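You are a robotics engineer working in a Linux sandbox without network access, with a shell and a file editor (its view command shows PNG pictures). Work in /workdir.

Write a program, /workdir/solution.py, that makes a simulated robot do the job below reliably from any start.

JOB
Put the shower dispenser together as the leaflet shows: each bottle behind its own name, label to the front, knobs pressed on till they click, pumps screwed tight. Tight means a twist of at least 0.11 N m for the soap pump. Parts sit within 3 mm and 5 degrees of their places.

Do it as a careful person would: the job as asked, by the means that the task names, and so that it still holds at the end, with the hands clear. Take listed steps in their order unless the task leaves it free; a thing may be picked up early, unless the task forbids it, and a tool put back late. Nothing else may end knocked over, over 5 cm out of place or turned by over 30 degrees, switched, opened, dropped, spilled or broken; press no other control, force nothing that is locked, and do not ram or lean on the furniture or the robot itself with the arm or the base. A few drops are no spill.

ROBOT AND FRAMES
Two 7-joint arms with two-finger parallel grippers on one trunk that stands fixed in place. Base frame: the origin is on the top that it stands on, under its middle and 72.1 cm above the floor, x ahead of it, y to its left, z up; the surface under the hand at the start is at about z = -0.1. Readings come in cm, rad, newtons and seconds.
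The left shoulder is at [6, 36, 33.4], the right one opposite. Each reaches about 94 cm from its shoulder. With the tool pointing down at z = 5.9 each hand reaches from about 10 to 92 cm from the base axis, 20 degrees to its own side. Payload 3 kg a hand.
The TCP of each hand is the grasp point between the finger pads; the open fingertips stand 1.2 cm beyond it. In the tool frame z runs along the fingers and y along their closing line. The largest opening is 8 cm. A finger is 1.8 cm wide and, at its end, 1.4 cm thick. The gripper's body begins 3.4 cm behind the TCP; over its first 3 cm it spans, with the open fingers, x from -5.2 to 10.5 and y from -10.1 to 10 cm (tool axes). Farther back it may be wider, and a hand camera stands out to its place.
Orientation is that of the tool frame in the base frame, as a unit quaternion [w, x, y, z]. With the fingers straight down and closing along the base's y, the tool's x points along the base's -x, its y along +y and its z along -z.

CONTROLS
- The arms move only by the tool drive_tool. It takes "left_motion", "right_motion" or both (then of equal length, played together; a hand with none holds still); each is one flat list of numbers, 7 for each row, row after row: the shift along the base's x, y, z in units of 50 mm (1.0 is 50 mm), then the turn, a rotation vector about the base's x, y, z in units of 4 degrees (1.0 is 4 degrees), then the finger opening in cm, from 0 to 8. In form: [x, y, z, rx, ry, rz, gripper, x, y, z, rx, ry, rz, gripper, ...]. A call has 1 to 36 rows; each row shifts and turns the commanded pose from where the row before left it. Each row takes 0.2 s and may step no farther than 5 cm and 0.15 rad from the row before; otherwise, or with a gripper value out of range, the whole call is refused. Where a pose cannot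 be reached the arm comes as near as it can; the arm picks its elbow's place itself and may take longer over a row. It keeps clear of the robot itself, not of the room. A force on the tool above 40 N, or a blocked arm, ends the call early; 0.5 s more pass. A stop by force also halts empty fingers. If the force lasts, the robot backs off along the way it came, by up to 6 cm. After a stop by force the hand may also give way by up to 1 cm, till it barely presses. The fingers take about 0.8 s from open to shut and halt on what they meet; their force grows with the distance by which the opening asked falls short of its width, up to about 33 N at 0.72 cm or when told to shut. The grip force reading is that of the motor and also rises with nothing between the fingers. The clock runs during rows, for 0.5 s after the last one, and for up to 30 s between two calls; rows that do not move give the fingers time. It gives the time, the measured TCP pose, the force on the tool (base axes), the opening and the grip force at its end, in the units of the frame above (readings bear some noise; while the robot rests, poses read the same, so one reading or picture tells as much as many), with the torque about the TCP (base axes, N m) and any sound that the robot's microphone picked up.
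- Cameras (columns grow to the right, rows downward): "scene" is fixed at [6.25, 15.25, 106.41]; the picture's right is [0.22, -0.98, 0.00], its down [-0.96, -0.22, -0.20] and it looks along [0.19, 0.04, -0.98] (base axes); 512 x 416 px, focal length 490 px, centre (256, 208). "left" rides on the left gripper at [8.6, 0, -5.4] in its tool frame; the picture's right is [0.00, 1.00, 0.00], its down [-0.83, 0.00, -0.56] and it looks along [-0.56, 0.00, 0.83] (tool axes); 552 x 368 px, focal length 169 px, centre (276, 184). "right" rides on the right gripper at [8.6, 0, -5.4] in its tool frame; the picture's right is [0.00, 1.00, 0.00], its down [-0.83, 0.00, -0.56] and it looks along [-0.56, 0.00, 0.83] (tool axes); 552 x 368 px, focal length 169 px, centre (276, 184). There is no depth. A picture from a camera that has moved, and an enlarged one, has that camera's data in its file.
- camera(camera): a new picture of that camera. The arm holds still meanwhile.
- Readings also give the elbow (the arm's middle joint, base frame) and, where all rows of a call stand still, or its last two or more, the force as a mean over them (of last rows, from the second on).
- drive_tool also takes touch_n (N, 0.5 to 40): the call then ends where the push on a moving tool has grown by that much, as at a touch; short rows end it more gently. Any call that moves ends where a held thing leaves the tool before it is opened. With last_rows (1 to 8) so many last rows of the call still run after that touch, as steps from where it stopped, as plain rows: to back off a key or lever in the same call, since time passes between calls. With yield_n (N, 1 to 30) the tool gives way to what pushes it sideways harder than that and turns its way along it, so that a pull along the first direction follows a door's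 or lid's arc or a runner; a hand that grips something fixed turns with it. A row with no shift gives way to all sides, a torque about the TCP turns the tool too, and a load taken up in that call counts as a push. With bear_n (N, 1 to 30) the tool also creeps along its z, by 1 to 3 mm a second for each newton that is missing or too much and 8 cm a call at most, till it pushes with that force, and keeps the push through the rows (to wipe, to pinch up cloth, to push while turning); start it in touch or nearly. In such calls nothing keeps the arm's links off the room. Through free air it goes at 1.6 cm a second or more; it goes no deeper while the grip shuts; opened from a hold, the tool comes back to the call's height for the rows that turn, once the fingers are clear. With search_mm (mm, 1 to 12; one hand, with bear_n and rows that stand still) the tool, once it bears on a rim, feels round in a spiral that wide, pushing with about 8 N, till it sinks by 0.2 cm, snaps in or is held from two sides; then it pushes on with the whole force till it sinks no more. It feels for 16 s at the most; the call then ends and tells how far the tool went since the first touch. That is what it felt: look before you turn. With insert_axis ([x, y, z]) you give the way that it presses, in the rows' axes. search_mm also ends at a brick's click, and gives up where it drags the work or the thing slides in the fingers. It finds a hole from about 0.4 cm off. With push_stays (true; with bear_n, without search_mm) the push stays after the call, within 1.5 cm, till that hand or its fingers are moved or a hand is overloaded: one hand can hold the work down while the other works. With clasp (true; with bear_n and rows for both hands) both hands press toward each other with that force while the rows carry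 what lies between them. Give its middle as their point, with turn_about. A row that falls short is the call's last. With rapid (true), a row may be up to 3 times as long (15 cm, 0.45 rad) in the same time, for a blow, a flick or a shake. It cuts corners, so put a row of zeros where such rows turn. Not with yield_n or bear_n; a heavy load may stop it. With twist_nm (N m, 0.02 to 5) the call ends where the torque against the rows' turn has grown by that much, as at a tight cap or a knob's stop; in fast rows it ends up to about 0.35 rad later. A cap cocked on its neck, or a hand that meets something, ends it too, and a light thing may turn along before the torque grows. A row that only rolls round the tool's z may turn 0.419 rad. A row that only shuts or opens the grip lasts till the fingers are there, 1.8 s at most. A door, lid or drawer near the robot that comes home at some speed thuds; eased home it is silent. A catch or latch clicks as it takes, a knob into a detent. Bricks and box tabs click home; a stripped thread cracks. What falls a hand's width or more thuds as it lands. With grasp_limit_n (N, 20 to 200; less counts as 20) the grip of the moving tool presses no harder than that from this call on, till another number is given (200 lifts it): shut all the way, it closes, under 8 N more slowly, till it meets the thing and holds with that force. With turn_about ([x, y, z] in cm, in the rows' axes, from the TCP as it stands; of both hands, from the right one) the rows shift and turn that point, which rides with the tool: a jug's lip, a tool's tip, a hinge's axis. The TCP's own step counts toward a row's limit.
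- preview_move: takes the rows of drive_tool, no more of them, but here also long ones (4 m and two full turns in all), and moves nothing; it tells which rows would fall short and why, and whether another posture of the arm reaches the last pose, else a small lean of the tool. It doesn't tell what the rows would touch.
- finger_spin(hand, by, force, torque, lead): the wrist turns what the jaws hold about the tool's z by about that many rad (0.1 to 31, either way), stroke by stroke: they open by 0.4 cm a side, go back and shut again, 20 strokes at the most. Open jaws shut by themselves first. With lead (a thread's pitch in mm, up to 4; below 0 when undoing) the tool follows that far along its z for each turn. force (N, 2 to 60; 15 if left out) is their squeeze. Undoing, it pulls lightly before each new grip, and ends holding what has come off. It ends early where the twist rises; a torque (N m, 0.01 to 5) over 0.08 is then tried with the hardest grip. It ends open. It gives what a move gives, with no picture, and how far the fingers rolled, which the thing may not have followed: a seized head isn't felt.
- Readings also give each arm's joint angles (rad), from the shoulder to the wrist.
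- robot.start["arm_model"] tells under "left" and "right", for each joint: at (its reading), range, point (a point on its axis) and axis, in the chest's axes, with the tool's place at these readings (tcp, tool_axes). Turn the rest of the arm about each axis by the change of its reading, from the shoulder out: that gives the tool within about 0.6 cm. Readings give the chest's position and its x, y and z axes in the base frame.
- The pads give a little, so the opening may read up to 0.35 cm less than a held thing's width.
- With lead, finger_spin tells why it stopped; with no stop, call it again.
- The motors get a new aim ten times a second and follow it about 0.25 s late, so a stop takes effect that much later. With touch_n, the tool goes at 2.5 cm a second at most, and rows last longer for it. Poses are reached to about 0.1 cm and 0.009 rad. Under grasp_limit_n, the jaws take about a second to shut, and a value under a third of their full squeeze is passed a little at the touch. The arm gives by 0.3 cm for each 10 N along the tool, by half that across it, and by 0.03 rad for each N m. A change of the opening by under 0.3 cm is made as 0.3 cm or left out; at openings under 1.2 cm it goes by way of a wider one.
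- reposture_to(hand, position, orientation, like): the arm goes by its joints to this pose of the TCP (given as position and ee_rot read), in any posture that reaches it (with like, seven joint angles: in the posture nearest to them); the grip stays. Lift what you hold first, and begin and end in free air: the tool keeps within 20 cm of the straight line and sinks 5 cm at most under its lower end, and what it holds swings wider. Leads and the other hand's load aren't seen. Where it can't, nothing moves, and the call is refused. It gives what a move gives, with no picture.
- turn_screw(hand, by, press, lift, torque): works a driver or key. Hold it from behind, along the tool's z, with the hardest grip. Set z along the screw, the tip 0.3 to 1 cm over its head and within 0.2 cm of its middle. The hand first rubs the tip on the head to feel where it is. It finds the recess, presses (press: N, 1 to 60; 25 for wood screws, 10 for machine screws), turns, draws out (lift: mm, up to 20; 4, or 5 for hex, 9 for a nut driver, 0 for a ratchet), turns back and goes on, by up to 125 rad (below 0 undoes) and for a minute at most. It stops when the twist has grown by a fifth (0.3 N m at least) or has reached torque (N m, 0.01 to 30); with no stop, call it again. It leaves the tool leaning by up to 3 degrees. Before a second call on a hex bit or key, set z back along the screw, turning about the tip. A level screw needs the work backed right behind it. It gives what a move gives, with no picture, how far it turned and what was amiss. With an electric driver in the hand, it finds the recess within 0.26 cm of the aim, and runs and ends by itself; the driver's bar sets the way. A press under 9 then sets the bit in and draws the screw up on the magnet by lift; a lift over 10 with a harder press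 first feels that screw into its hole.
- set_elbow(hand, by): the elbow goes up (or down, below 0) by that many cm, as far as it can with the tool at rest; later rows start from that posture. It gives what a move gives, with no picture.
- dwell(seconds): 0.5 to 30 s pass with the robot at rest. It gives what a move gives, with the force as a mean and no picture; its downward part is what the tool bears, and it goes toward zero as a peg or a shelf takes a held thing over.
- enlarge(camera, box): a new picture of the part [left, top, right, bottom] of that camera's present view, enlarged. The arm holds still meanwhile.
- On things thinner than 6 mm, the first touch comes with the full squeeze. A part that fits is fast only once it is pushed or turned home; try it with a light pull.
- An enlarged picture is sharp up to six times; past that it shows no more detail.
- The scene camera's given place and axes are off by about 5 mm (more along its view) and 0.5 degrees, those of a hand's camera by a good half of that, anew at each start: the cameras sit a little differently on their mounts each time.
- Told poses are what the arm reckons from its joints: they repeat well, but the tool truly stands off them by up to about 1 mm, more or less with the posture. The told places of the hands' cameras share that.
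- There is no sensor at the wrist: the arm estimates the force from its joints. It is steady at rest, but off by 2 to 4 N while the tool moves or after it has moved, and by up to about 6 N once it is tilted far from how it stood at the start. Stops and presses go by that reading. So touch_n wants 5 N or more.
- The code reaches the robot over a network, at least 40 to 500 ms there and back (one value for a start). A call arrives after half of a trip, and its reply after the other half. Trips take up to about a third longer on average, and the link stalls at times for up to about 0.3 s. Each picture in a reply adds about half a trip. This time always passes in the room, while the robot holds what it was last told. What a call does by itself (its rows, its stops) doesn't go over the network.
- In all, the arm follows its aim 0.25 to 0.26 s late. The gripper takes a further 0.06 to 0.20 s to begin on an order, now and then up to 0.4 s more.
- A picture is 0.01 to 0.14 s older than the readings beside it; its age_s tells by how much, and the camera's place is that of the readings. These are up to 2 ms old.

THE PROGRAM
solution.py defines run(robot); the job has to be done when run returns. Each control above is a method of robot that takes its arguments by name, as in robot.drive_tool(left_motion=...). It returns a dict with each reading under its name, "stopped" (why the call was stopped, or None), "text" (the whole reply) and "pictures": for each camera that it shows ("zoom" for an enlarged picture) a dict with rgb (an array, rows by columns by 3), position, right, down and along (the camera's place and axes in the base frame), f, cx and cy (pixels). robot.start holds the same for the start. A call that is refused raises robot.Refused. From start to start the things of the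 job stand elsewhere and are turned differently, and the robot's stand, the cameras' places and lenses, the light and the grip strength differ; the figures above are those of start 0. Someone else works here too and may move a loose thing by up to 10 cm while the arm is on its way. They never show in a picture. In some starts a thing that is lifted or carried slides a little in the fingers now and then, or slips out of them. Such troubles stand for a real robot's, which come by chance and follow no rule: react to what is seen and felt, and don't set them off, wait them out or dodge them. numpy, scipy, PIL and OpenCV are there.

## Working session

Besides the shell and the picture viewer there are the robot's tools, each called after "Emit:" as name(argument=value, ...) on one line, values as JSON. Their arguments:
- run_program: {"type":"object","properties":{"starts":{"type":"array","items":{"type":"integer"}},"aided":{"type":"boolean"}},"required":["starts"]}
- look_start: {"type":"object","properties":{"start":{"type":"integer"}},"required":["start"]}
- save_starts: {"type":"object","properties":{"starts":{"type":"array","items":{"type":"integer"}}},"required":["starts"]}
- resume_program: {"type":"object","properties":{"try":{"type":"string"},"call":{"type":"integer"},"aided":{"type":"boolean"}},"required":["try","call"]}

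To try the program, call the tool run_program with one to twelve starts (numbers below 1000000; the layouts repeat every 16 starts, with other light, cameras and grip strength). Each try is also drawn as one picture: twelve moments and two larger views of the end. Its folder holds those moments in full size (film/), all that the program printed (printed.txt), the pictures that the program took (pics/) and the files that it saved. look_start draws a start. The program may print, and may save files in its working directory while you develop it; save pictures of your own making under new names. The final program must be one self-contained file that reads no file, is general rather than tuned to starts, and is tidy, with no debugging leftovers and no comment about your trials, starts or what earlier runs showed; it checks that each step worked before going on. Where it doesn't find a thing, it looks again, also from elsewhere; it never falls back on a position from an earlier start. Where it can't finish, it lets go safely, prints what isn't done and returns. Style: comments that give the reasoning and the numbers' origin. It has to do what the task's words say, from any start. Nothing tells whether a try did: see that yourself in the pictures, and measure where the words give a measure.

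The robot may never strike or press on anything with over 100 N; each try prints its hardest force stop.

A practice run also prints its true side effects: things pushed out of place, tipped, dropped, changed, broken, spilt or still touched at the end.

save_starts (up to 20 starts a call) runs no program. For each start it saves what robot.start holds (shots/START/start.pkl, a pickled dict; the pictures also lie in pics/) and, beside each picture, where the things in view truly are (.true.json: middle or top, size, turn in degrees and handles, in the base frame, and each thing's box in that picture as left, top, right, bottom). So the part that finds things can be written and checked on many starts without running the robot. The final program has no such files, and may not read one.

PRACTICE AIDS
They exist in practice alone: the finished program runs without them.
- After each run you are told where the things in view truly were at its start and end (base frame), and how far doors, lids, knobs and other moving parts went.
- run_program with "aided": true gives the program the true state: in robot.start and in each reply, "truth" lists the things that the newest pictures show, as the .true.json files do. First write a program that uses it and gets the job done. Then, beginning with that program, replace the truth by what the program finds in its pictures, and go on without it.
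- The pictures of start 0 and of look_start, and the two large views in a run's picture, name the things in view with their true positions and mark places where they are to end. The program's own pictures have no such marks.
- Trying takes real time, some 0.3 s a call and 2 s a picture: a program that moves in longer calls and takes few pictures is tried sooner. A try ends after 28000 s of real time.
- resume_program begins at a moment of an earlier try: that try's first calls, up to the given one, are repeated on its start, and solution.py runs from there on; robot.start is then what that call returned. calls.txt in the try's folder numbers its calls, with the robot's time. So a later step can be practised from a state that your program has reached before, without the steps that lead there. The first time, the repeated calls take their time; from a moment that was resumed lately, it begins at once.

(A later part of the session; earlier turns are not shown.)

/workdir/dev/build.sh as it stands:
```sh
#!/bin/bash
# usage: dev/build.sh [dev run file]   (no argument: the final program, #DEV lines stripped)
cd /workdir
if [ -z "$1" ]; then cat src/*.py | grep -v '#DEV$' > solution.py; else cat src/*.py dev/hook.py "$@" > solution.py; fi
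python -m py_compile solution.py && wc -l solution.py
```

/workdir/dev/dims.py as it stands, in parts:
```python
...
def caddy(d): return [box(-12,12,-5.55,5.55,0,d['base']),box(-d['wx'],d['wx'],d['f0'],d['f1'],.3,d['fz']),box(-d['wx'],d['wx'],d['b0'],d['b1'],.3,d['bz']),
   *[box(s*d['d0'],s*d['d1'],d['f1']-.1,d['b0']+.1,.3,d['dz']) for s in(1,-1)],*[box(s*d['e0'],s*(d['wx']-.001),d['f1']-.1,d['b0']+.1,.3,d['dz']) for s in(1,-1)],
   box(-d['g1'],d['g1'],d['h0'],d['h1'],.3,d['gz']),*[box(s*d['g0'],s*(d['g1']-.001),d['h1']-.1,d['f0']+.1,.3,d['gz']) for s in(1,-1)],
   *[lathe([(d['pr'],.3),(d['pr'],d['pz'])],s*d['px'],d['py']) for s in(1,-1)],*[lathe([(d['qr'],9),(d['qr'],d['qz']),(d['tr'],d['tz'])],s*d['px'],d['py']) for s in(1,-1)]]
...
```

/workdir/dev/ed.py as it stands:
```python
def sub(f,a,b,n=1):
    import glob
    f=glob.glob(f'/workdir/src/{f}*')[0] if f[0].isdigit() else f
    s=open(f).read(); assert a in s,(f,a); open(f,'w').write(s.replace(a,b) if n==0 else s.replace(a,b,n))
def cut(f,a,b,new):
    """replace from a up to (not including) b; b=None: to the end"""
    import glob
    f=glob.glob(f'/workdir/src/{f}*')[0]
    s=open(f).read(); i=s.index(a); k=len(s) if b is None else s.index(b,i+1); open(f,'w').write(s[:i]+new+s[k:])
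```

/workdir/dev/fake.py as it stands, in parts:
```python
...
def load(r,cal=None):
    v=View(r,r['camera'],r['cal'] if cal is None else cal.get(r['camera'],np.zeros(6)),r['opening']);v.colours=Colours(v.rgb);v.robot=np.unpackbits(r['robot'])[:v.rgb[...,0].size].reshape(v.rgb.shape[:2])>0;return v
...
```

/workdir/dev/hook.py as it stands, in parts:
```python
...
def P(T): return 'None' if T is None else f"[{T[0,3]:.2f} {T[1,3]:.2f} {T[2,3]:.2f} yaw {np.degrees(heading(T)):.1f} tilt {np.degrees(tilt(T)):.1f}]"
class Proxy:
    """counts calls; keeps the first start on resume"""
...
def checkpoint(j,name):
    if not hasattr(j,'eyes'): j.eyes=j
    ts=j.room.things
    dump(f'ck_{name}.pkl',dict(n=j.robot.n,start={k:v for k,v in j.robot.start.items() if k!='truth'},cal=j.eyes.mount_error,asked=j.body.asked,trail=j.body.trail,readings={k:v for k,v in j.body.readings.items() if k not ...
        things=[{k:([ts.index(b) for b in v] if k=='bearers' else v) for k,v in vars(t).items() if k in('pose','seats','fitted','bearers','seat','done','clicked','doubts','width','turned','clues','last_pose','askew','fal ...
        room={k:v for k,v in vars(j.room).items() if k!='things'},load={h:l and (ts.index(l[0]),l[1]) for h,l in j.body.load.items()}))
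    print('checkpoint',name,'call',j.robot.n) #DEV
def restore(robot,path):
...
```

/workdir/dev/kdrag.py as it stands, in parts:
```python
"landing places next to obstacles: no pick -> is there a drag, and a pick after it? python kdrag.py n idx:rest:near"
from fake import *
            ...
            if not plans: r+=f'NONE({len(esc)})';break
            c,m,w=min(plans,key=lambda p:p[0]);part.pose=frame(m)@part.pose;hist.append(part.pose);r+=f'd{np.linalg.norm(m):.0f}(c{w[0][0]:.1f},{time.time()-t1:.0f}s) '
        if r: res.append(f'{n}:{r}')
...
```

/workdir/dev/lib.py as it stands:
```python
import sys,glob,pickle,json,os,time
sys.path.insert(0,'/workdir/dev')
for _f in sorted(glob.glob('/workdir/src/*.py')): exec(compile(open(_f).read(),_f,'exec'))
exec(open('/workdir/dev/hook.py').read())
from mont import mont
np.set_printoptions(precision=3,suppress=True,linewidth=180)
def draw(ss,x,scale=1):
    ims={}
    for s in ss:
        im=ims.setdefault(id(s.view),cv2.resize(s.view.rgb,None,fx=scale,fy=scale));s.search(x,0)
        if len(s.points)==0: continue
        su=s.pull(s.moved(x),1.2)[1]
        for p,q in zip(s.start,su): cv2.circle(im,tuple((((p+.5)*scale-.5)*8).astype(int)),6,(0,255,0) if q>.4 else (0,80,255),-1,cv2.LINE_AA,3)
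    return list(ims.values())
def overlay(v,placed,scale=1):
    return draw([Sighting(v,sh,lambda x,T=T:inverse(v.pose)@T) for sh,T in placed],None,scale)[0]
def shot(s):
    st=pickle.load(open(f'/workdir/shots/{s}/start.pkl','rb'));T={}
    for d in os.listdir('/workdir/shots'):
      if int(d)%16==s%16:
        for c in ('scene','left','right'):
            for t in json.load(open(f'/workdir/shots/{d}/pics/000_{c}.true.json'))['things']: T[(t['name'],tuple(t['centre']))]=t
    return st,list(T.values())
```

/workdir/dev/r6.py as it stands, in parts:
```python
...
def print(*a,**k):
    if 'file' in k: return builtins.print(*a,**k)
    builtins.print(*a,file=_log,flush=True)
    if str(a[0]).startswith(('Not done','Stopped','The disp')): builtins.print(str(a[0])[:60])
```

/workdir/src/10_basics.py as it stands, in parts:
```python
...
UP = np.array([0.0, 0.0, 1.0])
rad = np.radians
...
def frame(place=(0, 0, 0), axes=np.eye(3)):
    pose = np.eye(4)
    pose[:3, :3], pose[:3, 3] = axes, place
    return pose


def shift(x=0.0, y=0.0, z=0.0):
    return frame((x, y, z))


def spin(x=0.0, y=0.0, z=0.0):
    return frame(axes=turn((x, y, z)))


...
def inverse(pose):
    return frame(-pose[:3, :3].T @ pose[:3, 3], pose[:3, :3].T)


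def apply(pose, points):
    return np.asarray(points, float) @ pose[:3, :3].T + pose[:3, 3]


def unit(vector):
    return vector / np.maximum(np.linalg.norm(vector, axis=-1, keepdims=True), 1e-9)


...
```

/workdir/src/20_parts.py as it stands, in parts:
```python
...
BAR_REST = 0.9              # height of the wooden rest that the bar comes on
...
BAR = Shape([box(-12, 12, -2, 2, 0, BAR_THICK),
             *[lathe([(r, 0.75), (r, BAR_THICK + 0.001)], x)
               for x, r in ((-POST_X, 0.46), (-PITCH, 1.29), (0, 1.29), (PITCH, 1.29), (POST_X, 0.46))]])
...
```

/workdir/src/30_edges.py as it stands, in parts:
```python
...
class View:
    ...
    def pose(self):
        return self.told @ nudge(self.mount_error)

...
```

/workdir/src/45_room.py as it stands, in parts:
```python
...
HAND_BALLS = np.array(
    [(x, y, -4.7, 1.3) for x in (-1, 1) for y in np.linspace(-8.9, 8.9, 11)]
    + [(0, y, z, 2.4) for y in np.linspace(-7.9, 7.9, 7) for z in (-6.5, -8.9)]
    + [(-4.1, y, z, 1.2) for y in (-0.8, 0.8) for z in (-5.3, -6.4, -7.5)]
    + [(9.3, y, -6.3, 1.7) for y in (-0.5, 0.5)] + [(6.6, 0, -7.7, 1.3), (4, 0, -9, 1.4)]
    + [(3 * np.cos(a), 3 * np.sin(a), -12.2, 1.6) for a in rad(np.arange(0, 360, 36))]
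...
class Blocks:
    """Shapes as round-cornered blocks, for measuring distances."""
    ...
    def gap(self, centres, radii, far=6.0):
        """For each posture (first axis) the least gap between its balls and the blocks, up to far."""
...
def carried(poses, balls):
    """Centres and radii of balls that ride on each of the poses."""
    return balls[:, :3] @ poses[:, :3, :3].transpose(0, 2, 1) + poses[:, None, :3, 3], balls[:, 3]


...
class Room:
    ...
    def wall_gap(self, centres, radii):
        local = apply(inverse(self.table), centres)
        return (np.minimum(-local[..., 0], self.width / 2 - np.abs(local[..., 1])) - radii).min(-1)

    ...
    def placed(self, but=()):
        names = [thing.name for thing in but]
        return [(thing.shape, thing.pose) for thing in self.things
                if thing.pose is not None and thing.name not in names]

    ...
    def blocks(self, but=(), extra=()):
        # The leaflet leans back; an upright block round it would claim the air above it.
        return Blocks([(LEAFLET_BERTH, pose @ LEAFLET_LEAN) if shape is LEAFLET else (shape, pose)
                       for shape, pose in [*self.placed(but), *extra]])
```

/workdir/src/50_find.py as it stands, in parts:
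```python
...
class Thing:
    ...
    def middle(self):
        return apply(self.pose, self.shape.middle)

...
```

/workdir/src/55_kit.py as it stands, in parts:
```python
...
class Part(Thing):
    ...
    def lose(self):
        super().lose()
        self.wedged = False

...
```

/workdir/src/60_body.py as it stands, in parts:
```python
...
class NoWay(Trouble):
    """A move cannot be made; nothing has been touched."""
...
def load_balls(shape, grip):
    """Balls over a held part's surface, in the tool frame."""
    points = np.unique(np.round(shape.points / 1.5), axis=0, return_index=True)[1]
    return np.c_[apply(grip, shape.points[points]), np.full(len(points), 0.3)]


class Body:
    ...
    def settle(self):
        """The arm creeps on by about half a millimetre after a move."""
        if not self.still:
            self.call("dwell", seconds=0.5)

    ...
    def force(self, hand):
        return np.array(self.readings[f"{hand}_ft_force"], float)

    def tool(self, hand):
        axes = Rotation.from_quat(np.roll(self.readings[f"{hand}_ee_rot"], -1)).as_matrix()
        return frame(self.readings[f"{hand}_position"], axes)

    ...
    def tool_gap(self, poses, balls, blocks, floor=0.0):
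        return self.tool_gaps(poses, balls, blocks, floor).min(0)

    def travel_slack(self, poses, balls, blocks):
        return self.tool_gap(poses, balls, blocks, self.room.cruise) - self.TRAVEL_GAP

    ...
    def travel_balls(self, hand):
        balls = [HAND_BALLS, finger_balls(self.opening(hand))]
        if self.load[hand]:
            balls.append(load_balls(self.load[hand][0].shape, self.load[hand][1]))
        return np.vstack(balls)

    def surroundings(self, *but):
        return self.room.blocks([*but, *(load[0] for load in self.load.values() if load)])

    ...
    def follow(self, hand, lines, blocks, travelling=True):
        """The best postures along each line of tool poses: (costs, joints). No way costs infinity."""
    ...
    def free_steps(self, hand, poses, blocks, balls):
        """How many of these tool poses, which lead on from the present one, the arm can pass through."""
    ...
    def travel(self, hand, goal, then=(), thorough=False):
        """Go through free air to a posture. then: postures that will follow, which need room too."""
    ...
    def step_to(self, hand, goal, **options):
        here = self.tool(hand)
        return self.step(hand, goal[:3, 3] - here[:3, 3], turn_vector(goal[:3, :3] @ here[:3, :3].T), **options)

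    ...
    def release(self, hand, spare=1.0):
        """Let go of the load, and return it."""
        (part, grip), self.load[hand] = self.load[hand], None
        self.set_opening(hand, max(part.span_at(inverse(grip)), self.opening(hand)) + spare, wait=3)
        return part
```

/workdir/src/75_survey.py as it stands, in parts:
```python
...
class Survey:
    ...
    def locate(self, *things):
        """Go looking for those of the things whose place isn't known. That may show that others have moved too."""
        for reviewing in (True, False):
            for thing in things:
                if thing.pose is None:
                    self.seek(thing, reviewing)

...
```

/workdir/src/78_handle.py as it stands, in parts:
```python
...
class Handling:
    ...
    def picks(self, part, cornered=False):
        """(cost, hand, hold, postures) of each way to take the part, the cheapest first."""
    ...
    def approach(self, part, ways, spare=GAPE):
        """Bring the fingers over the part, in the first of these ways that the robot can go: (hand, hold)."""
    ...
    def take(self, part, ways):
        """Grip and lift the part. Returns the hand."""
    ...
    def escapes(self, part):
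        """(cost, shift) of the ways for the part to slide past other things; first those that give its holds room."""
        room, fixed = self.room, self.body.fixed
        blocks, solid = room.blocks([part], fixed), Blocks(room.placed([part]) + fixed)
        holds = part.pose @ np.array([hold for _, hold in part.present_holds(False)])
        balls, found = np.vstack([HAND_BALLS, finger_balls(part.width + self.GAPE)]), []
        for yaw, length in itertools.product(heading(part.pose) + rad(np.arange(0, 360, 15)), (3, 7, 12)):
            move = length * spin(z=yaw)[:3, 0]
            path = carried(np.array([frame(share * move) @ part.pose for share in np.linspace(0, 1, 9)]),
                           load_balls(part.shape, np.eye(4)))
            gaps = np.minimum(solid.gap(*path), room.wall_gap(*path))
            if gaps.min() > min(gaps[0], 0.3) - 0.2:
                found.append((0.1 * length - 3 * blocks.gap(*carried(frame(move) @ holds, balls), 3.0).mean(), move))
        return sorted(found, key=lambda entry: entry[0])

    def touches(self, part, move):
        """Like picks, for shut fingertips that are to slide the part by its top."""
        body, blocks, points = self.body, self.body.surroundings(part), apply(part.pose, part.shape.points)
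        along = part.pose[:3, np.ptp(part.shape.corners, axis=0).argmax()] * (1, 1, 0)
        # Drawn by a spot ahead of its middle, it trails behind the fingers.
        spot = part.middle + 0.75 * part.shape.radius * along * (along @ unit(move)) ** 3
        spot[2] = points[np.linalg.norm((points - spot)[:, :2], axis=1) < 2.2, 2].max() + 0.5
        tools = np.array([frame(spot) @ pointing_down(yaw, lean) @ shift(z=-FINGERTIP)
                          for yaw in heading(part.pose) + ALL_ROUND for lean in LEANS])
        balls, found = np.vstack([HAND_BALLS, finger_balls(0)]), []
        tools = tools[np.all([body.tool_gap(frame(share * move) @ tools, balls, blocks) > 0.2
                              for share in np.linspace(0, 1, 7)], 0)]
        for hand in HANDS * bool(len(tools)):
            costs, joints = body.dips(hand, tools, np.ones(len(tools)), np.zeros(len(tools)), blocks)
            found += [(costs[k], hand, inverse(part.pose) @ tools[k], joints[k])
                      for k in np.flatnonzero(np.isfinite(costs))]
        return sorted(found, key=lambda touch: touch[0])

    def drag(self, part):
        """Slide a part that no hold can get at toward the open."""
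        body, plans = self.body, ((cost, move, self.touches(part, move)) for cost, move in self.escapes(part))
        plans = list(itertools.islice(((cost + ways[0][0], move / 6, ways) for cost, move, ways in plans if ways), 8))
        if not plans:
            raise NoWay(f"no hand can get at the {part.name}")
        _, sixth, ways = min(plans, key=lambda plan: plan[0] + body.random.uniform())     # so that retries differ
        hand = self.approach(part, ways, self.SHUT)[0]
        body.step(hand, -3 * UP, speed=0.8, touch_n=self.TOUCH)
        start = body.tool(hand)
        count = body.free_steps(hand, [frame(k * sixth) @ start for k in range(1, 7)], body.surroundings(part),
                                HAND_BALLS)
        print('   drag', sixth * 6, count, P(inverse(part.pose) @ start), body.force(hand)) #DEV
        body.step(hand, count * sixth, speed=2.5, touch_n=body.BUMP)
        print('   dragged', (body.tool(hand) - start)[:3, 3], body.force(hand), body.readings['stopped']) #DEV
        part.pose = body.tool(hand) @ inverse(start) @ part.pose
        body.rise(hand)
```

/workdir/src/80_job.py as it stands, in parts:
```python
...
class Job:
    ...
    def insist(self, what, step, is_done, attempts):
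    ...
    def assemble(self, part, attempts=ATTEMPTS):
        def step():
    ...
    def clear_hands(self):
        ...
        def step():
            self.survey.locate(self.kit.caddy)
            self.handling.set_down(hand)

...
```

View /tmp/m.png

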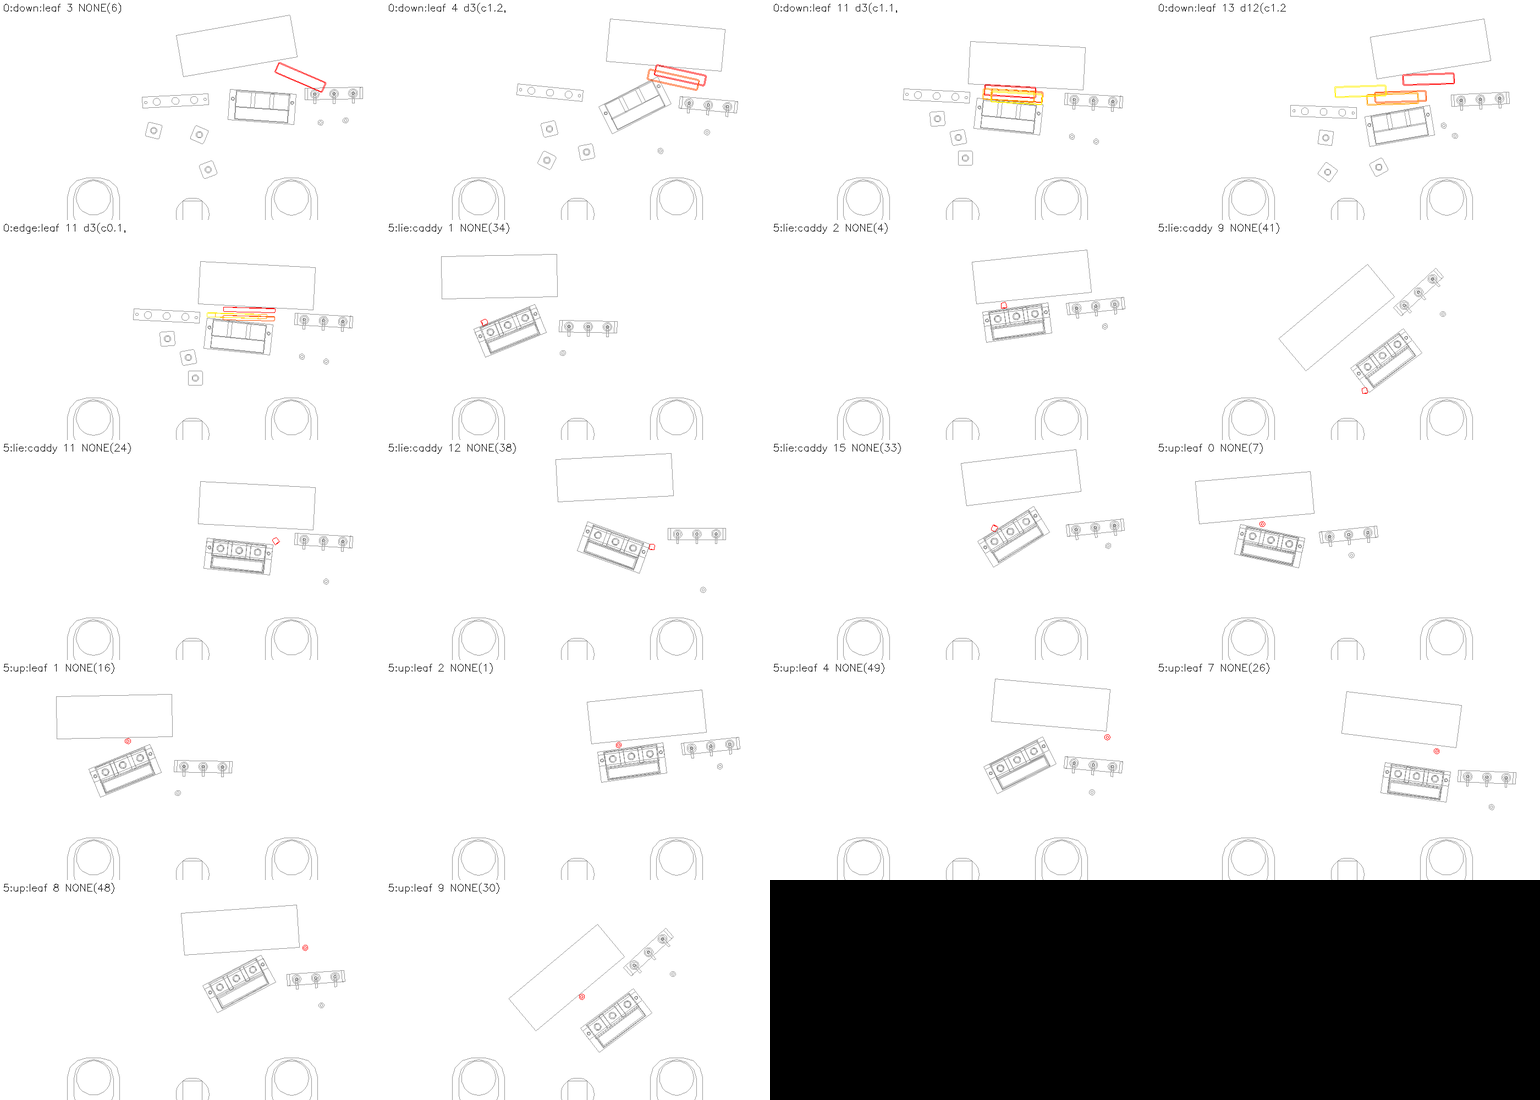

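```bash
cd /workdir/dev && python - <<'EOF'
from ed import *
sub('78','''        blocks, solid = room.blocks([part], fixed), Blocks(room.placed([part]) + fixed)
''','''        blocks = room.blocks([part], fixed)
        solid = Blocks(room.placed([part]) + fixed + [(BAR, shift(z=-BAR_REST) @ room.bar_rest)])
''')
sub('78','''rad(np.arange(0, 360, 15)), (3, 7, 12)):
            move = length * spin(z=yaw)[:3, 0]
            path = carried(np.array([frame(share * move) @ part.pose for share in np.linspace(0, 1, 9)]),
                           load_balls(part.shape, np.eye(4)))
            gaps = np.minimum(solid.gap(*path), room.wall_gap(*path))
            if gaps.min() > min(gaps[0], 0.3) - 0.2:
                found.append((0.1 * length - 3 * blocks.gap(*carried(frame(move) @ holds, balls), 3.0).mean(), move))
''','''rad(np.arange(0, 360, 10)), (3, 7, 12, 20, 28)):
            path = np.array([frame(k * spin(z=yaw)[:3, 0]) for k in range(length + 1)])
            passed = carried(path, load_balls(part.shape, part.pose))
            gaps = np.minimum(solid.gap(*passed), room.wall_gap(*passed))
            if gaps.min() > min(gaps[0], 0.3) - 0.2 and apply(path[-1], part.middle)[0] > min(part.middle[0], 20):
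                found.append((0.1 * length - 3 * blocks.gap(*carried(path[-1] @ holds, balls), 3.0).mean(), path))
''')
sub('78','''        """(cost, shift) of the ways for the part to slide past other things; first those that give its holds room."""''',
'''        """(cost, shifts cm by cm) of the clear ways for the part to slide; first those that give its holds room."""''')
sub('78','def touches(self, part, move):','def touches(self, part, path):')
sub('78','(along @ unit(move)) ** 3','(along @ path[1, :3, 3]) ** 3')
sub('78','''        tools = tools[np.all([body.tool_gap(frame(share * move) @ tools, balls, blocks) > 0.2
                              for share in np.linspace(0, 1, 7)], 0)]
''','''        tools = tools[np.all([body.tool_gap(move @ tools, balls, blocks) > 0.2 for move in path], 0)]
''')
cut('78','''        body, plans = self.body, ((cost''','''        print('   dragged\'''','''        body, plans = self.body, ((cost, path, self.touches(part, path)) for cost, path in self.escapes(part))
        plans = list(itertools.islice(((cost + ways[0][0], path, ways) for cost, path, ways in plans if ways), 8))
        if not plans:
            raise NoWay(f"no hand can get at the {part.name}")
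        _, path, ways = min(plans, key=lambda plan: plan[0] + body.random.uniform())      # so that retries differ
        hand = self.approach(part, ways, self.SHUT)[0]
        body.step(hand, -3 * UP, speed=0.8, touch_n=self.TOUCH)
        start = body.tool(hand)
        count = body.free_steps(hand, path[1:] @ start, body.surroundings(part), HAND_BALLS)
        print('   drag', path[-1, :3, 3], count, P(inverse(part.pose) @ start), body.force(hand)) #DEV
        body.step_to(hand, path[count] @ start, speed=2.5, touch_n=body.BUMP)
''')
s=open('kdrag.py').read()
s=s.replace("part.pose=frame(m)@part.pose","part.pose=m[-1]@part.pose").replace("d{np.linalg.norm(m):.0f}","d{len(m)-1}")
open('kdrag.py','w').write(s)
EOF
sed -n '/def escapes/,$p' ../src/78_*.py
cat > r1.py <<'EOF'
def run(robot):
    j=restore(robot,'/workdir/runs/060_start3025/ck_t279.pkl');k=j.kit
    j.assemble(k.bar)
    j.clear_hands();print([x.done for x in k.parts])
EOF
cd .. && dev/build.sh dev/r1.py; sed -n 276,282p runs/060_start3025/calls.txt
```

```text
    def escapes(self, part):
        """(cost, shifts cm by cm) of the clear ways for the part to slide; first those that give its holds room."""
        room, fixed = self.room, self.body.fixed
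        blocks = room.blocks([part], fixed)
        solid = Blocks(room.placed([part]) + fixed + [(BAR, shift(z=-BAR_REST) @ room.bar_rest)])
        holds = part.pose @ np.array([hold for _, hold in part.present_holds(False)])
        balls, found = np.vstack([HAND_BALLS, finger_balls(part.width + self.GAPE)]), []
        for yaw, length in itertools.product(heading(part.pose) + rad(np.arange(0, 360, 10)), (3, 7, 12, 20, 28)):
            path = np.array([frame(k * spin(z=yaw)[:3, 0]) for k in range(length + 1)])
            passed = carried(path, load_balls(part.shape, part.pose))
            gaps = np.minimum(solid.gap(*passed), room.wall_gap(*passed))
            if gaps.min() > min(gaps[0], 0.3) - 0.2 and apply(path[-1], part.middle)[0] > min(part.middle[0], 20):
                found.append((0.1 * length - 3 * blocks.gap(*carried(path[-1] @ holds, balls), 3.0).mean(), path))
        return sorted(found, key=lambda entry: entry[0])

    def touches(self, part, path):
        """Like picks, for shut fingertips that are to slide the part by its top."""
        body, blocks, points = self.body, self.body.surroundings(part), apply(part.pose, part.shape.points)
        along = part.pose[:3, np.ptp(part.shape.corners, axis=0).argmax()] * (1, 1, 0)
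        # Drawn by a spot ahead of its middle, it trails behind the fingers.
        spot = part.middle + 0.75 * part.shape.radius * along * (along @ path[1, :3, 3]) ** 3
        spot[2] = points[np.linalg.norm((points - spot)[:, :2], axis=1) < 2.2, 2].max() + 0.5
        tools = np.array([frame(spot) @ pointing_down(yaw, lean) @ shift(z=-FINGERTIP)
                          for yaw in heading(part.pose) + ALL_ROUND for lean in LEANS])
        balls, found = np.vstack([HAND_BALLS, finger_balls(0)]), []
        tools = tools[np.all([body.tool_gap(move @ tools, balls, blocks) > 0.2 for move in path], 0)]
        for hand in HANDS * bool(len(tools)):
            costs, joints = body.dips(hand, tools, np.ones(len(tools)), np.zeros(len(tools)), blocks)
            found += [(costs[k], hand, inverse(part.pose) @ tools[k], joints[k])
                      for k in np.flatnonzero(np.isfinite(costs))]
        return sorted(found, key=lambda touch: touch[0])

    def drag(self, part):
        """Slide a part that no hold can get at toward the open."""
        body, plans = self.body, ((cost, path, self.touches(part, path)) for cost, path in self.escapes(part))
        plans = list(itertools.islice(((cost + ways[0][0], path, ways) for cost, path, ways in plans if ways), 8))
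        if not plans:
            raise NoWay(f"no hand can get at the {part.name}")
        _, path, ways = min(plans, key=lambda plan: plan[0] + body.random.uniform())      # so that retries differ
        hand = self.approach(part, ways, self.SHUT)[0]
        body.step(hand, -3 * UP, speed=0.8, touch_n=self.TOUCH)
        start = body.tool(hand)
        count = body.free_steps(hand, path[1:] @ start, body.surroundings(part), HAND_BALLS)
        print('   drag', path[-1, :3, 3], count, P(inverse(part.pose) @ start), body.force(hand)) #DEV
        body.step_to(hand, path[count] @ start, speed=2.5, touch_n=body.BUMP)
        print('   dragged', (body.tool(hand) - start)[:3, 3], body.force(hand), body.readings['stopped']) #DEV
        part.pose = body.tool(hand) @ inverse(start) @ part.pose
        body.rise(hand)


3126 solution.py
276 484.9 s enlarge
277 487.3 s reposture_to
278 489.0 s reposture_to
279 492.1 s reposture_to
280 494.1 s drive_tool
281 495.4 s reposture_to
282 496.6 s dwell
```

Emit:
resume_program(try="060_start3025", call=279, aided=true)

```text
start 3025: the program ran to its end; ended at 861 s after 192 calls; force stops 1, the hardest at 40 N; side effects: none; picture: runs/061_start3025/film.png
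truly, at the start (base frame, cm): dispenser caddy middle [37.7, 24.5, 5.4], turned -68.0 degrees; drip dish middle [22.1, 9.9, 0.2], turned -81.0 degrees; shampoo bottle middle [20.1, 53.1, 5.4], turned -82.0 degrees; conditioner bottle middle [27.5, 64.0, 5.4], turned -132.0 degrees; body wash bottle middle [29.6, 42.9, 5.4], turned -104.0 degrees; locking bar middle [38.9, 53.1, 0.7], turned -91.0 degrees; lock knob middle [34.8, 7.3, 0.4], turned -99.0 degrees; lock knob middle [29.6, 5.3, 0.4], turned -114.0 degrees; soap pump middle [38.3, 3.1, 6.7], turned -91.0 degrees; soap pump middle [38.2, -3.9, 6.7], turned -91.0 degrees; soap pump middle [38.1, -10.9, 6.7], turned -91.0 degrees; leaflet middle [59.4, 28.4, 12.7], turned -89.0 degrees
truly, at the end (base frame, cm): dispenser caddy middle [37.7, 24.5, 5.4], turned -68.0 degrees; drip dish middle [35.1, 23.4, 1.0], turned 112.0 degrees; shampoo bottle middle [37.2, 31.7, 6.2], turned -68.0 degrees; conditioner bottle middle [39.8, 25.3, 6.2], turned -68.0 degrees; body wash bottle middle [42.3, 19.0, 6.2], turned -68.0 degrees; locking bar middle [45.4, 35.5, -0.2], turned 98.0 degrees; lock knob middle [34.8, 7.3, 0.4], turned -99.0 degrees; lock knob middle [29.6, 5.3, 0.4], turned -114.0 degrees; soap pump middle [38.3, 3.1, 6.7], turned -91.0 degrees; soap pump middle [38.2, -3.9, 6.7], turned -91.0 degrees; soap pump middle [38.1, -10.9, 6.7], turned -91.0 degrees; leaflet middle [59.4, 28.4, 12.7], turned -89.0 degrees
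locking bar: the locking bar lies too much askew for its usual holds
locking bar: no hand can get a true hold on the locking bar
locking bar: the locking bar lies too much askew for its usual holds
locking bar: no hand can get a true hold on the locking bar
locking bar: the locking bar lies too much askew for its usual holds
locking bar: no hand can get a true hold on the locking bar
locking bar: the locking bar lies too much askew for its usual holds
locking bar: no hand can get a true hold on the locking bar
locking bar: the locking bar lies too much askew for its usual holds
locking bar: no hand can get a true hold on the locking bar
locking bar: the locking bar lies too much askew for its usual holds
locking bar: no hand can get a true hold on the locking bar
locking bar: the locking bar lies too much askew for its usual holds
locking bar: no hand can get a true hold on the locking bar
[True, True, True, True, False, False, False, False, False, False]
```

```bash
cd /workdir && grep -v "trial \[\|ripple\|label\|checkp\|TROUBLE" runs/061_start3025/log.txt | cut -c1-220 | head -60; grep -n "touch_n" runs/061_start3025/trace.txt | cut -c1-420 | head -12
```

```text
seek locking bar 0.72 [45.60 34.61 -0.45 yaw 98.2 tilt 0.0]
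   in seat? locking bar 0.29 [39.75 25.66 9.41 yaw -68.1 tilt 0.0]
examined locking bar 0.72 [45.68 34.56 -0.61 yaw -81.8 tilt 2.5]
locking bar: the locking bar lies too much askew for its usual holds
locking bar: no hand can get a true hold on the locking bar
take locking bar left 0.13 [-9.13 0.09 2.59 yaw -90.0 tilt 177.5] [-0.2   0.34 -0.    2.7  -0.    0.1  -0.05]
   legs 2 drift [-0.    0.    0.   -0.   -0.01  0.    0.01]
   drag [-1.    6.93  0.  ] 7 [-9.13 0.04 1.79 yaw -90.1 tilt 177.3] [-0.4 -0.2  0.4]
   dragged [-1.02  6.87 -0.05] [ 1.6 -1.2 -0.5] None
seek locking bar 0.76 [45.58 34.71 -0.45 yaw 98.3 tilt 0.0]
   in seat? locking bar 0.27 [39.73 25.44 9.23 yaw -68.1 tilt 0.0]
examined locking bar 0.73 [45.63 34.68 -0.60 yaw 98.3 tilt 1.7]
locking bar: the locking bar lies too much askew for its usual holds
locking bar: no hand can get a true hold on the locking bar
take locking bar left 0.09 [9.12 -0.06 2.56 yaw 90.0 tilt 178.3] [-0.14  0.35 -0.03  2.7   0.11  0.1  -0.13]
   legs 2 drift [-0. -0.  0.  0. -0.  0.  0.]
   drag [-1.01  6.93  0.  ] 7 [9.11 -0.02 1.78 yaw 90.0 tilt 178.2] [-0.3 -0.8 -0.7]
   dragged [-1.06  6.88 -0.01] [-0.8 -2.3  0.6] None
seek locking bar 0.76 [45.52 34.86 -0.45 yaw 98.4 tilt 0.0]
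   in seat? locking bar 0.28 [39.69 25.46 9.12 yaw -68.1 tilt 0.0]
examined locking bar 0.73 [45.57 34.89 -0.61 yaw 98.4 tilt 1.6]
locking bar: the locking bar lies too much askew for its usual holds
locking bar: no hand can get a true hold on the locking bar
take locking bar left 0.09 [8.71 -0.06 2.56 yaw 90.0 tilt 178.4] [-0.14  0.34 -0.03  2.7   0.11  0.09 -0.13]
   legs 2 drift [ 0.01 -0.   -0.    0.    0.01 -0.   -0.  ]
   drag [-0.95  2.85  0.  ] 3 [8.74 0.00 1.80 yaw 90.3 tilt 178.4] [-1.9 -1.6  1.1]
   dragged [-0.9   2.79  0.  ] [-0.4 -1.3  0. ] None
seek locking bar 0.76 [45.44 35.03 -0.45 yaw 98.5 tilt 0.0]
   in seat? locking bar 0.27 [39.71 25.49 9.17 yaw -68.1 tilt 0.0]
examined locking bar 0.73 [45.49 35.06 -0.60 yaw 98.5 tilt 1.7]
locking bar: the locking bar lies too much askew for its usual holds
locking bar: no hand can get a true hold on the locking bar
take locking bar left 0.09 [9.12 -0.06 2.56 yaw 90.0 tilt 178.3] [-0.18  0.34 -0.01  2.71  0.05  0.09 -0.1 ]
   legs 2 drift [-0.01 -0.    0.01  0.    0.02 -0.   -0.02]
   drag [-0.44  2.97  0.  ] 3 [9.11 -0.02 1.83 yaw 90.1 tilt 178.3] [-1.6  0.   1.1]
   dragged [-0.4   2.95 -0.04] [ 0.6 -1.4 -0.3] None
seek locking bar 0.76 [45.40 35.19 -0.45 yaw 98.5 tilt 0.0]
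   in seat? locking bar 0.28 [39.69 25.50 9.09 yaw -68.1 tilt 0.0]
examined locking bar 0.73 [45.45 35.21 -0.62 yaw -81.5 tilt 1.7]
locking bar: the locking bar lies too much askew for its usual holds
locking bar: no hand can get a true hold on the locking bar
take locking bar left 0.09 [-9.12 0.06 2.56 yaw -90.0 tilt 178.3] [-0.19  0.34 -0.01  2.71  0.05  0.09 -0.1 ]
   legs 2 drift [-0.   -0.    0.   -0.   -0.    0.01  0.  ]
   drag [-0.44  2.97  0.  ] 3 [-9.11 0.03 1.82 yaw -89.9 tilt 177.8] [-1.6 -1.7 -1.1]
   dragged [-0.38  2.92 -0.03] [ 0.1 -1.8 -0.2] None
seek locking bar 0.77 [45.37 35.30 -0.45 yaw 98.6 tilt 0.0]
   in seat? locking bar 0.23 [39.72 25.50 9.24 yaw -68.1 tilt 0.0]
examined locking bar 0.73 [45.43 35.32 -0.62 yaw 98.5 tilt 1.7]
locking bar: the locking bar lies too much askew for its usual holds
locking bar: no hand can get a true hold on the locking bar
take locking bar left 0.09 [9.12 -0.06 2.56 yaw 90.0 tilt 178.3] [-0.19  0.34 -0.01  2.71  0.05  0.09 -0.11]
   legs 2 drift [-0.02 -0.    0.02  0.   -0.02 -0.    0.01]
   drag [-0.45  2.97  0.  ] 3 [9.10 0.03 1.83 yaw 90.0 tilt 178.2] [ 0.3 -0.9  0.7]
   dragged [-0.43  3.06 -0.03] [-0.3 -0.9 -1.3] None
seek locking bar 0.76 [45.30 35.61 -0.45 yaw 98.7 tilt 0.0]
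   in seat? locking bar 0.29 [39.75 25.38 9.02 yaw -68.1 tilt 0.0]
examined locking bar 0.73 [45.35 35.62 -0.61 yaw -81.4 tilt 1.7]
locking bar: the locking bar lies too much askew for its usual holds
locking bar: no hand can get a true hold on the locking bar
[True, True, True, True, False, False, False, False, False, False]
36:303 540.8 drive_tool {'left_motion': ([-0.02, 0.02, -22.2, -0.1, -0.24, 0.11], 10, 0.0), 'touch_n': 12.0} -> [44.37, 43.59, 3.21] F [-0.4, -1.4, -0.1] M [0.08, -0.01, 0.08] w 0.0 29.6 
37:304 544.3 drive_tool {'left_motion': ([0.0, 0.0, -3.0, 0.0, 0.0, 0.0], 19, 0.0), 'touch_n': 7.0} -> [44.34, 43.6, 1.45] F [-0.4, -0.2, 0.4] M [-0.07, 0.04, 0.22] w 0.0 29.9 stopped in row 14 (left hand): the force on the tool changed by as much as was asked; the commanded pose now lies on the row's line, as far along as the tool got
38:305 548.0 drive_tool {'left_motion': ([-1.0, 6.93, 0.0, 0.0, 0.0, 0.0], 15, 0.0), 'touch_n': 12.0} -> [43.32, 50.47, 1.4] F [1.6, -1.2, -0.5] M [0.12, 0.02, 0.02] w 0.0 29.2 
39:306 549.4 drive_tool {'left_motion': ([0.0, 0.0, 1.81, 0.0, 0.0, 0.0], 1, 0.0), 'touch_n': 12.0} -> [43.28, 50.5, 3.19] F [-1.1, -1.3, -1.0] M [0.07, -0.11, 0.07] w 0.0 29.4 
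65:332 599.0 drive_tool {'left_motion': ([0.03, 0.01, -20.19, -0.0, -0.0, 0.02], 9, 0.0), 'touch_n': 12.0} -> [44.32, 43.72, 3.25] F [-1.0, -2.2, -0.9] M [0.1, -0.06, 0.14] w 0.0 29.7 
66:333 602.3 drive_tool {'left_motion': ([0.0, 0.0, -3.0, 0.0, 0.0, 0.0], 19, 0.0), 'touch_n': 7.0} -> [44.29, 43.7, 1.41] F [-0.3, -0.8, -0.7] M [-0.01, -0.01, 0.11] w 0.62 0.2 stopped in row 13 (left hand): the force on the tool passed its limit at 40 N (the readings are from after the stop); the commanded pose is now the measured one
67:334 606.0 drive_tool {'left_motion': ([-1.01, 6.93, 0.0, 0.0, 0.0, 0.0], 15, 0.0), 'touch_n': 12.0} -> [43.23, 50.58, 1.4] F [-0.8, -2.3, 0.6] M [-0.01, -0.32, 0.01] w 0.0 0.0 
68:335 607.5 drive_tool {'left_motion': ([0.0, 0.0, 1.85, 0.0, 0.0, 0.0], 1, 0.0), 'touch_n': 12.0} -> [43.23, 50.59, 3.21] F [-1.3, -2.1, -1.9] M [0.25, -0.2, -0.02] w 0.0 0.0 
94:361 657.5 drive_tool {'left_motion': ([-0.01, 0.01, -20.17, -0.12, 0.11, 0.23], 9, 0.0), 'touch_n': 12.0} -> [44.25, 43.49, 3.21] F [-1.3, -1.9, 0.6] M [0.09, -0.14, 0.01] w 0.0 30.4 
95:362 661.1 drive_tool {'left_motion': ([0.0, 0.0, -3.0, 0.0, 0.0, 0.0], 19, 0.0), 'touch_n': 7.0} -> [44.24, 43.53, 1.43] F [-1.9, -1.6, 1.1] M [0.25, -0.25, -0.07] w 0.0 30.3 stopped in row 14 (left hand): the force on the tool changed by as much as was asked; the commanded pose now lies on the row's line, as far along as the tool got
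96:363 663.0 drive_tool {'left_motion': ([-0.95, 2.85, 0.0, 0.0, 0.0, 0.0], 6, 0.0), 'touch_n': 12.0} -> [43.34, 46.32, 1.43] F [-0.4, -1.3, 0.0] M [0.26, -0.28, 0.0] w 0.0 30.3 
97:364 664.4 drive_tool {'left_motion': ([0.0, 0.0, 1.78, 0.0, 0.0, 0.0], 1, 0.0), 'touch_n': 12.0} -> [43.28, 46.32, 3.16] F [-2.0, -1.9, -0.6] M [0.2, -0.14, -0.02] w 0.0 30.2 
```

```bash
cd /workdir/dev && python - <<'EOF'
from ed import *
sub('78','''        body.step(hand, -3 * UP, speed=0.8, touch_n=self.TOUCH)
''','''        body.step(hand, -3 * UP, speed=0.45, touch_n=self.TOUCH)
        body.step(hand, -0.3 * UP, speed=0.45)       # the arm yields that much to 10 N
''')
sub('78','found.append((0.1 * length - 3','found.append((0.05 * length - 3')
EOF
cd .. && dev/build.sh dev/r1.py
```

```text
3127 solution.py
```

Emit:
resume_program(try="060_start3025", call=279, aided=true)

```text
start 3025: the program ran to its end; ended at 522 s after 20 calls; force stops 0; side effects: none; picture: runs/062_start3025/film.png
truly, at the start (base frame, cm): dispenser caddy middle [37.7, 24.5, 5.4], turned -68.0 degrees; drip dish middle [22.1, 9.9, 0.2], turned -81.0 degrees; shampoo bottle middle [20.1, 53.1, 5.4], turned -82.0 degrees; conditioner bottle middle [27.5, 64.0, 5.4], turned -132.0 degrees; body wash bottle middle [29.6, 42.9, 5.4], turned -104.0 degrees; locking bar middle [38.9, 53.1, 0.7], turned -91.0 degrees; lock knob middle [34.8, 7.3, 0.4], turned -99.0 degrees; lock knob middle [29.6, 5.3, 0.4], turned -114.0 degrees; soap pump middle [38.3, 3.1, 6.7], turned -91.0 degrees; soap pump middle [38.2, -3.9, 6.7], turned -91.0 degrees; soap pump middle [38.1, -10.9, 6.7], turned -91.0 degrees; leaflet middle [59.4, 28.4, 12.7], turned -89.0 degrees
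truly, at the end (base frame, cm): dispenser caddy middle [37.7, 24.5, 5.4], turned -68.0 degrees; drip dish middle [35.1, 23.4, 1.0], turned 112.0 degrees; shampoo bottle middle [37.3, 31.6, 6.2], turned -69.0 degrees; conditioner bottle middle [39.8, 25.3, 6.2], turned -68.0 degrees; body wash bottle middle [42.3, 19.0, 6.2], turned -68.0 degrees; locking bar middle [39.8, 25.2, 9.7], turned 112.0 degrees; lock knob middle [34.8, 7.3, 0.4], turned -99.0 degrees; lock knob middle [29.6, 5.3, 0.4], turned -114.0 degrees; soap pump middle [38.3, 3.1, 6.7], turned -91.0 degrees; soap pump middle [38.2, -3.9, 6.7], turned -91.0 degrees; soap pump middle [38.1, -10.9, 6.7], turned -91.0 degrees; leaflet middle [59.4, 28.4, 12.7], turned -89.0 degrees
[True, True, True, True, True, False, False, False, False, False]
```

```bash
cd /workdir && grep -v "trial \[\|ripple\|label\|checkp\|TROUBLE" runs/062_start3025/log.txt | cut -c1-220 | head -40
```

```text
seek locking bar 0.09 [63.86 6.16 1.57 yaw -10.9 tilt 90.0]
   in seat? locking bar 0.81 [39.73 25.33 9.24 yaw -68.1 tilt 0.0]
[True, True, True, True, True, False, False, False, False, False]
```

```bash
cd /workdir/dev && cat > r9.py <<'EOF'
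# practice only: lets dish and bar slide down the leaflet, to exercise the recovery
def run(robot):
    robot=Proxy(robot);j=Job(robot);k=j.kit;b=j.body;h=j.handling
    rng=np.random.default_rng(int(robot.start['pictures']['scene']['rgb'].sum())%100000)
    j.insist("looking round", j.survey.begin, lambda: j.room.bar_rest is not None, 4)
    for i,part in enumerate(k.parts[:5]):
        if i in (0,4):
            done=[]
            def step():
                j.survey.locate(k.caddy,part)
                hand=next((x for x,l in b.load.items() if l),None) or h.take(part,h.ways(part,h.picks(part),[k.caddy.pose@s for s in part.seats]) or h.picks(part))
                grip=b.load[hand][1]
                for _ in range(40):
                    roll=rng.choice([-1,1])*rng.uniform(.5,1.2) if i==0 else 0
                    T=k.leaflet.pose@shift(rng.uniform(-10,10),rng.uniform(-8,-4),rng.uniform(17,25))@spin(z=rng.integers(2)*np.pi+rng.normal(0,.1))@spin(x=roll)@inverse(grip)
                    if b.travel_slack(T[None],b.travel_balls(hand),b.surroundings())[0]<0: continue
                    c,q=b.follow(hand,[[T]],b.surroundings())
                    if np.isfinite(c[0]):
                        b.travel(hand,q[0,0]);b.release(hand,3);part.lose();done.append(1);b.settle();print('INDUCED',part.name,robot.n);checkpoint(j,f'd{i}');return
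            j.insist('drop',step,lambda:bool(done),4)
        if not j.assemble(part): break
    j.clear_hands();builtins.print([x.done for x in k.parts[:5]])
EOF
cd .. && dev/build.sh dev/r9.py
```

```text
3145 solution.py
```

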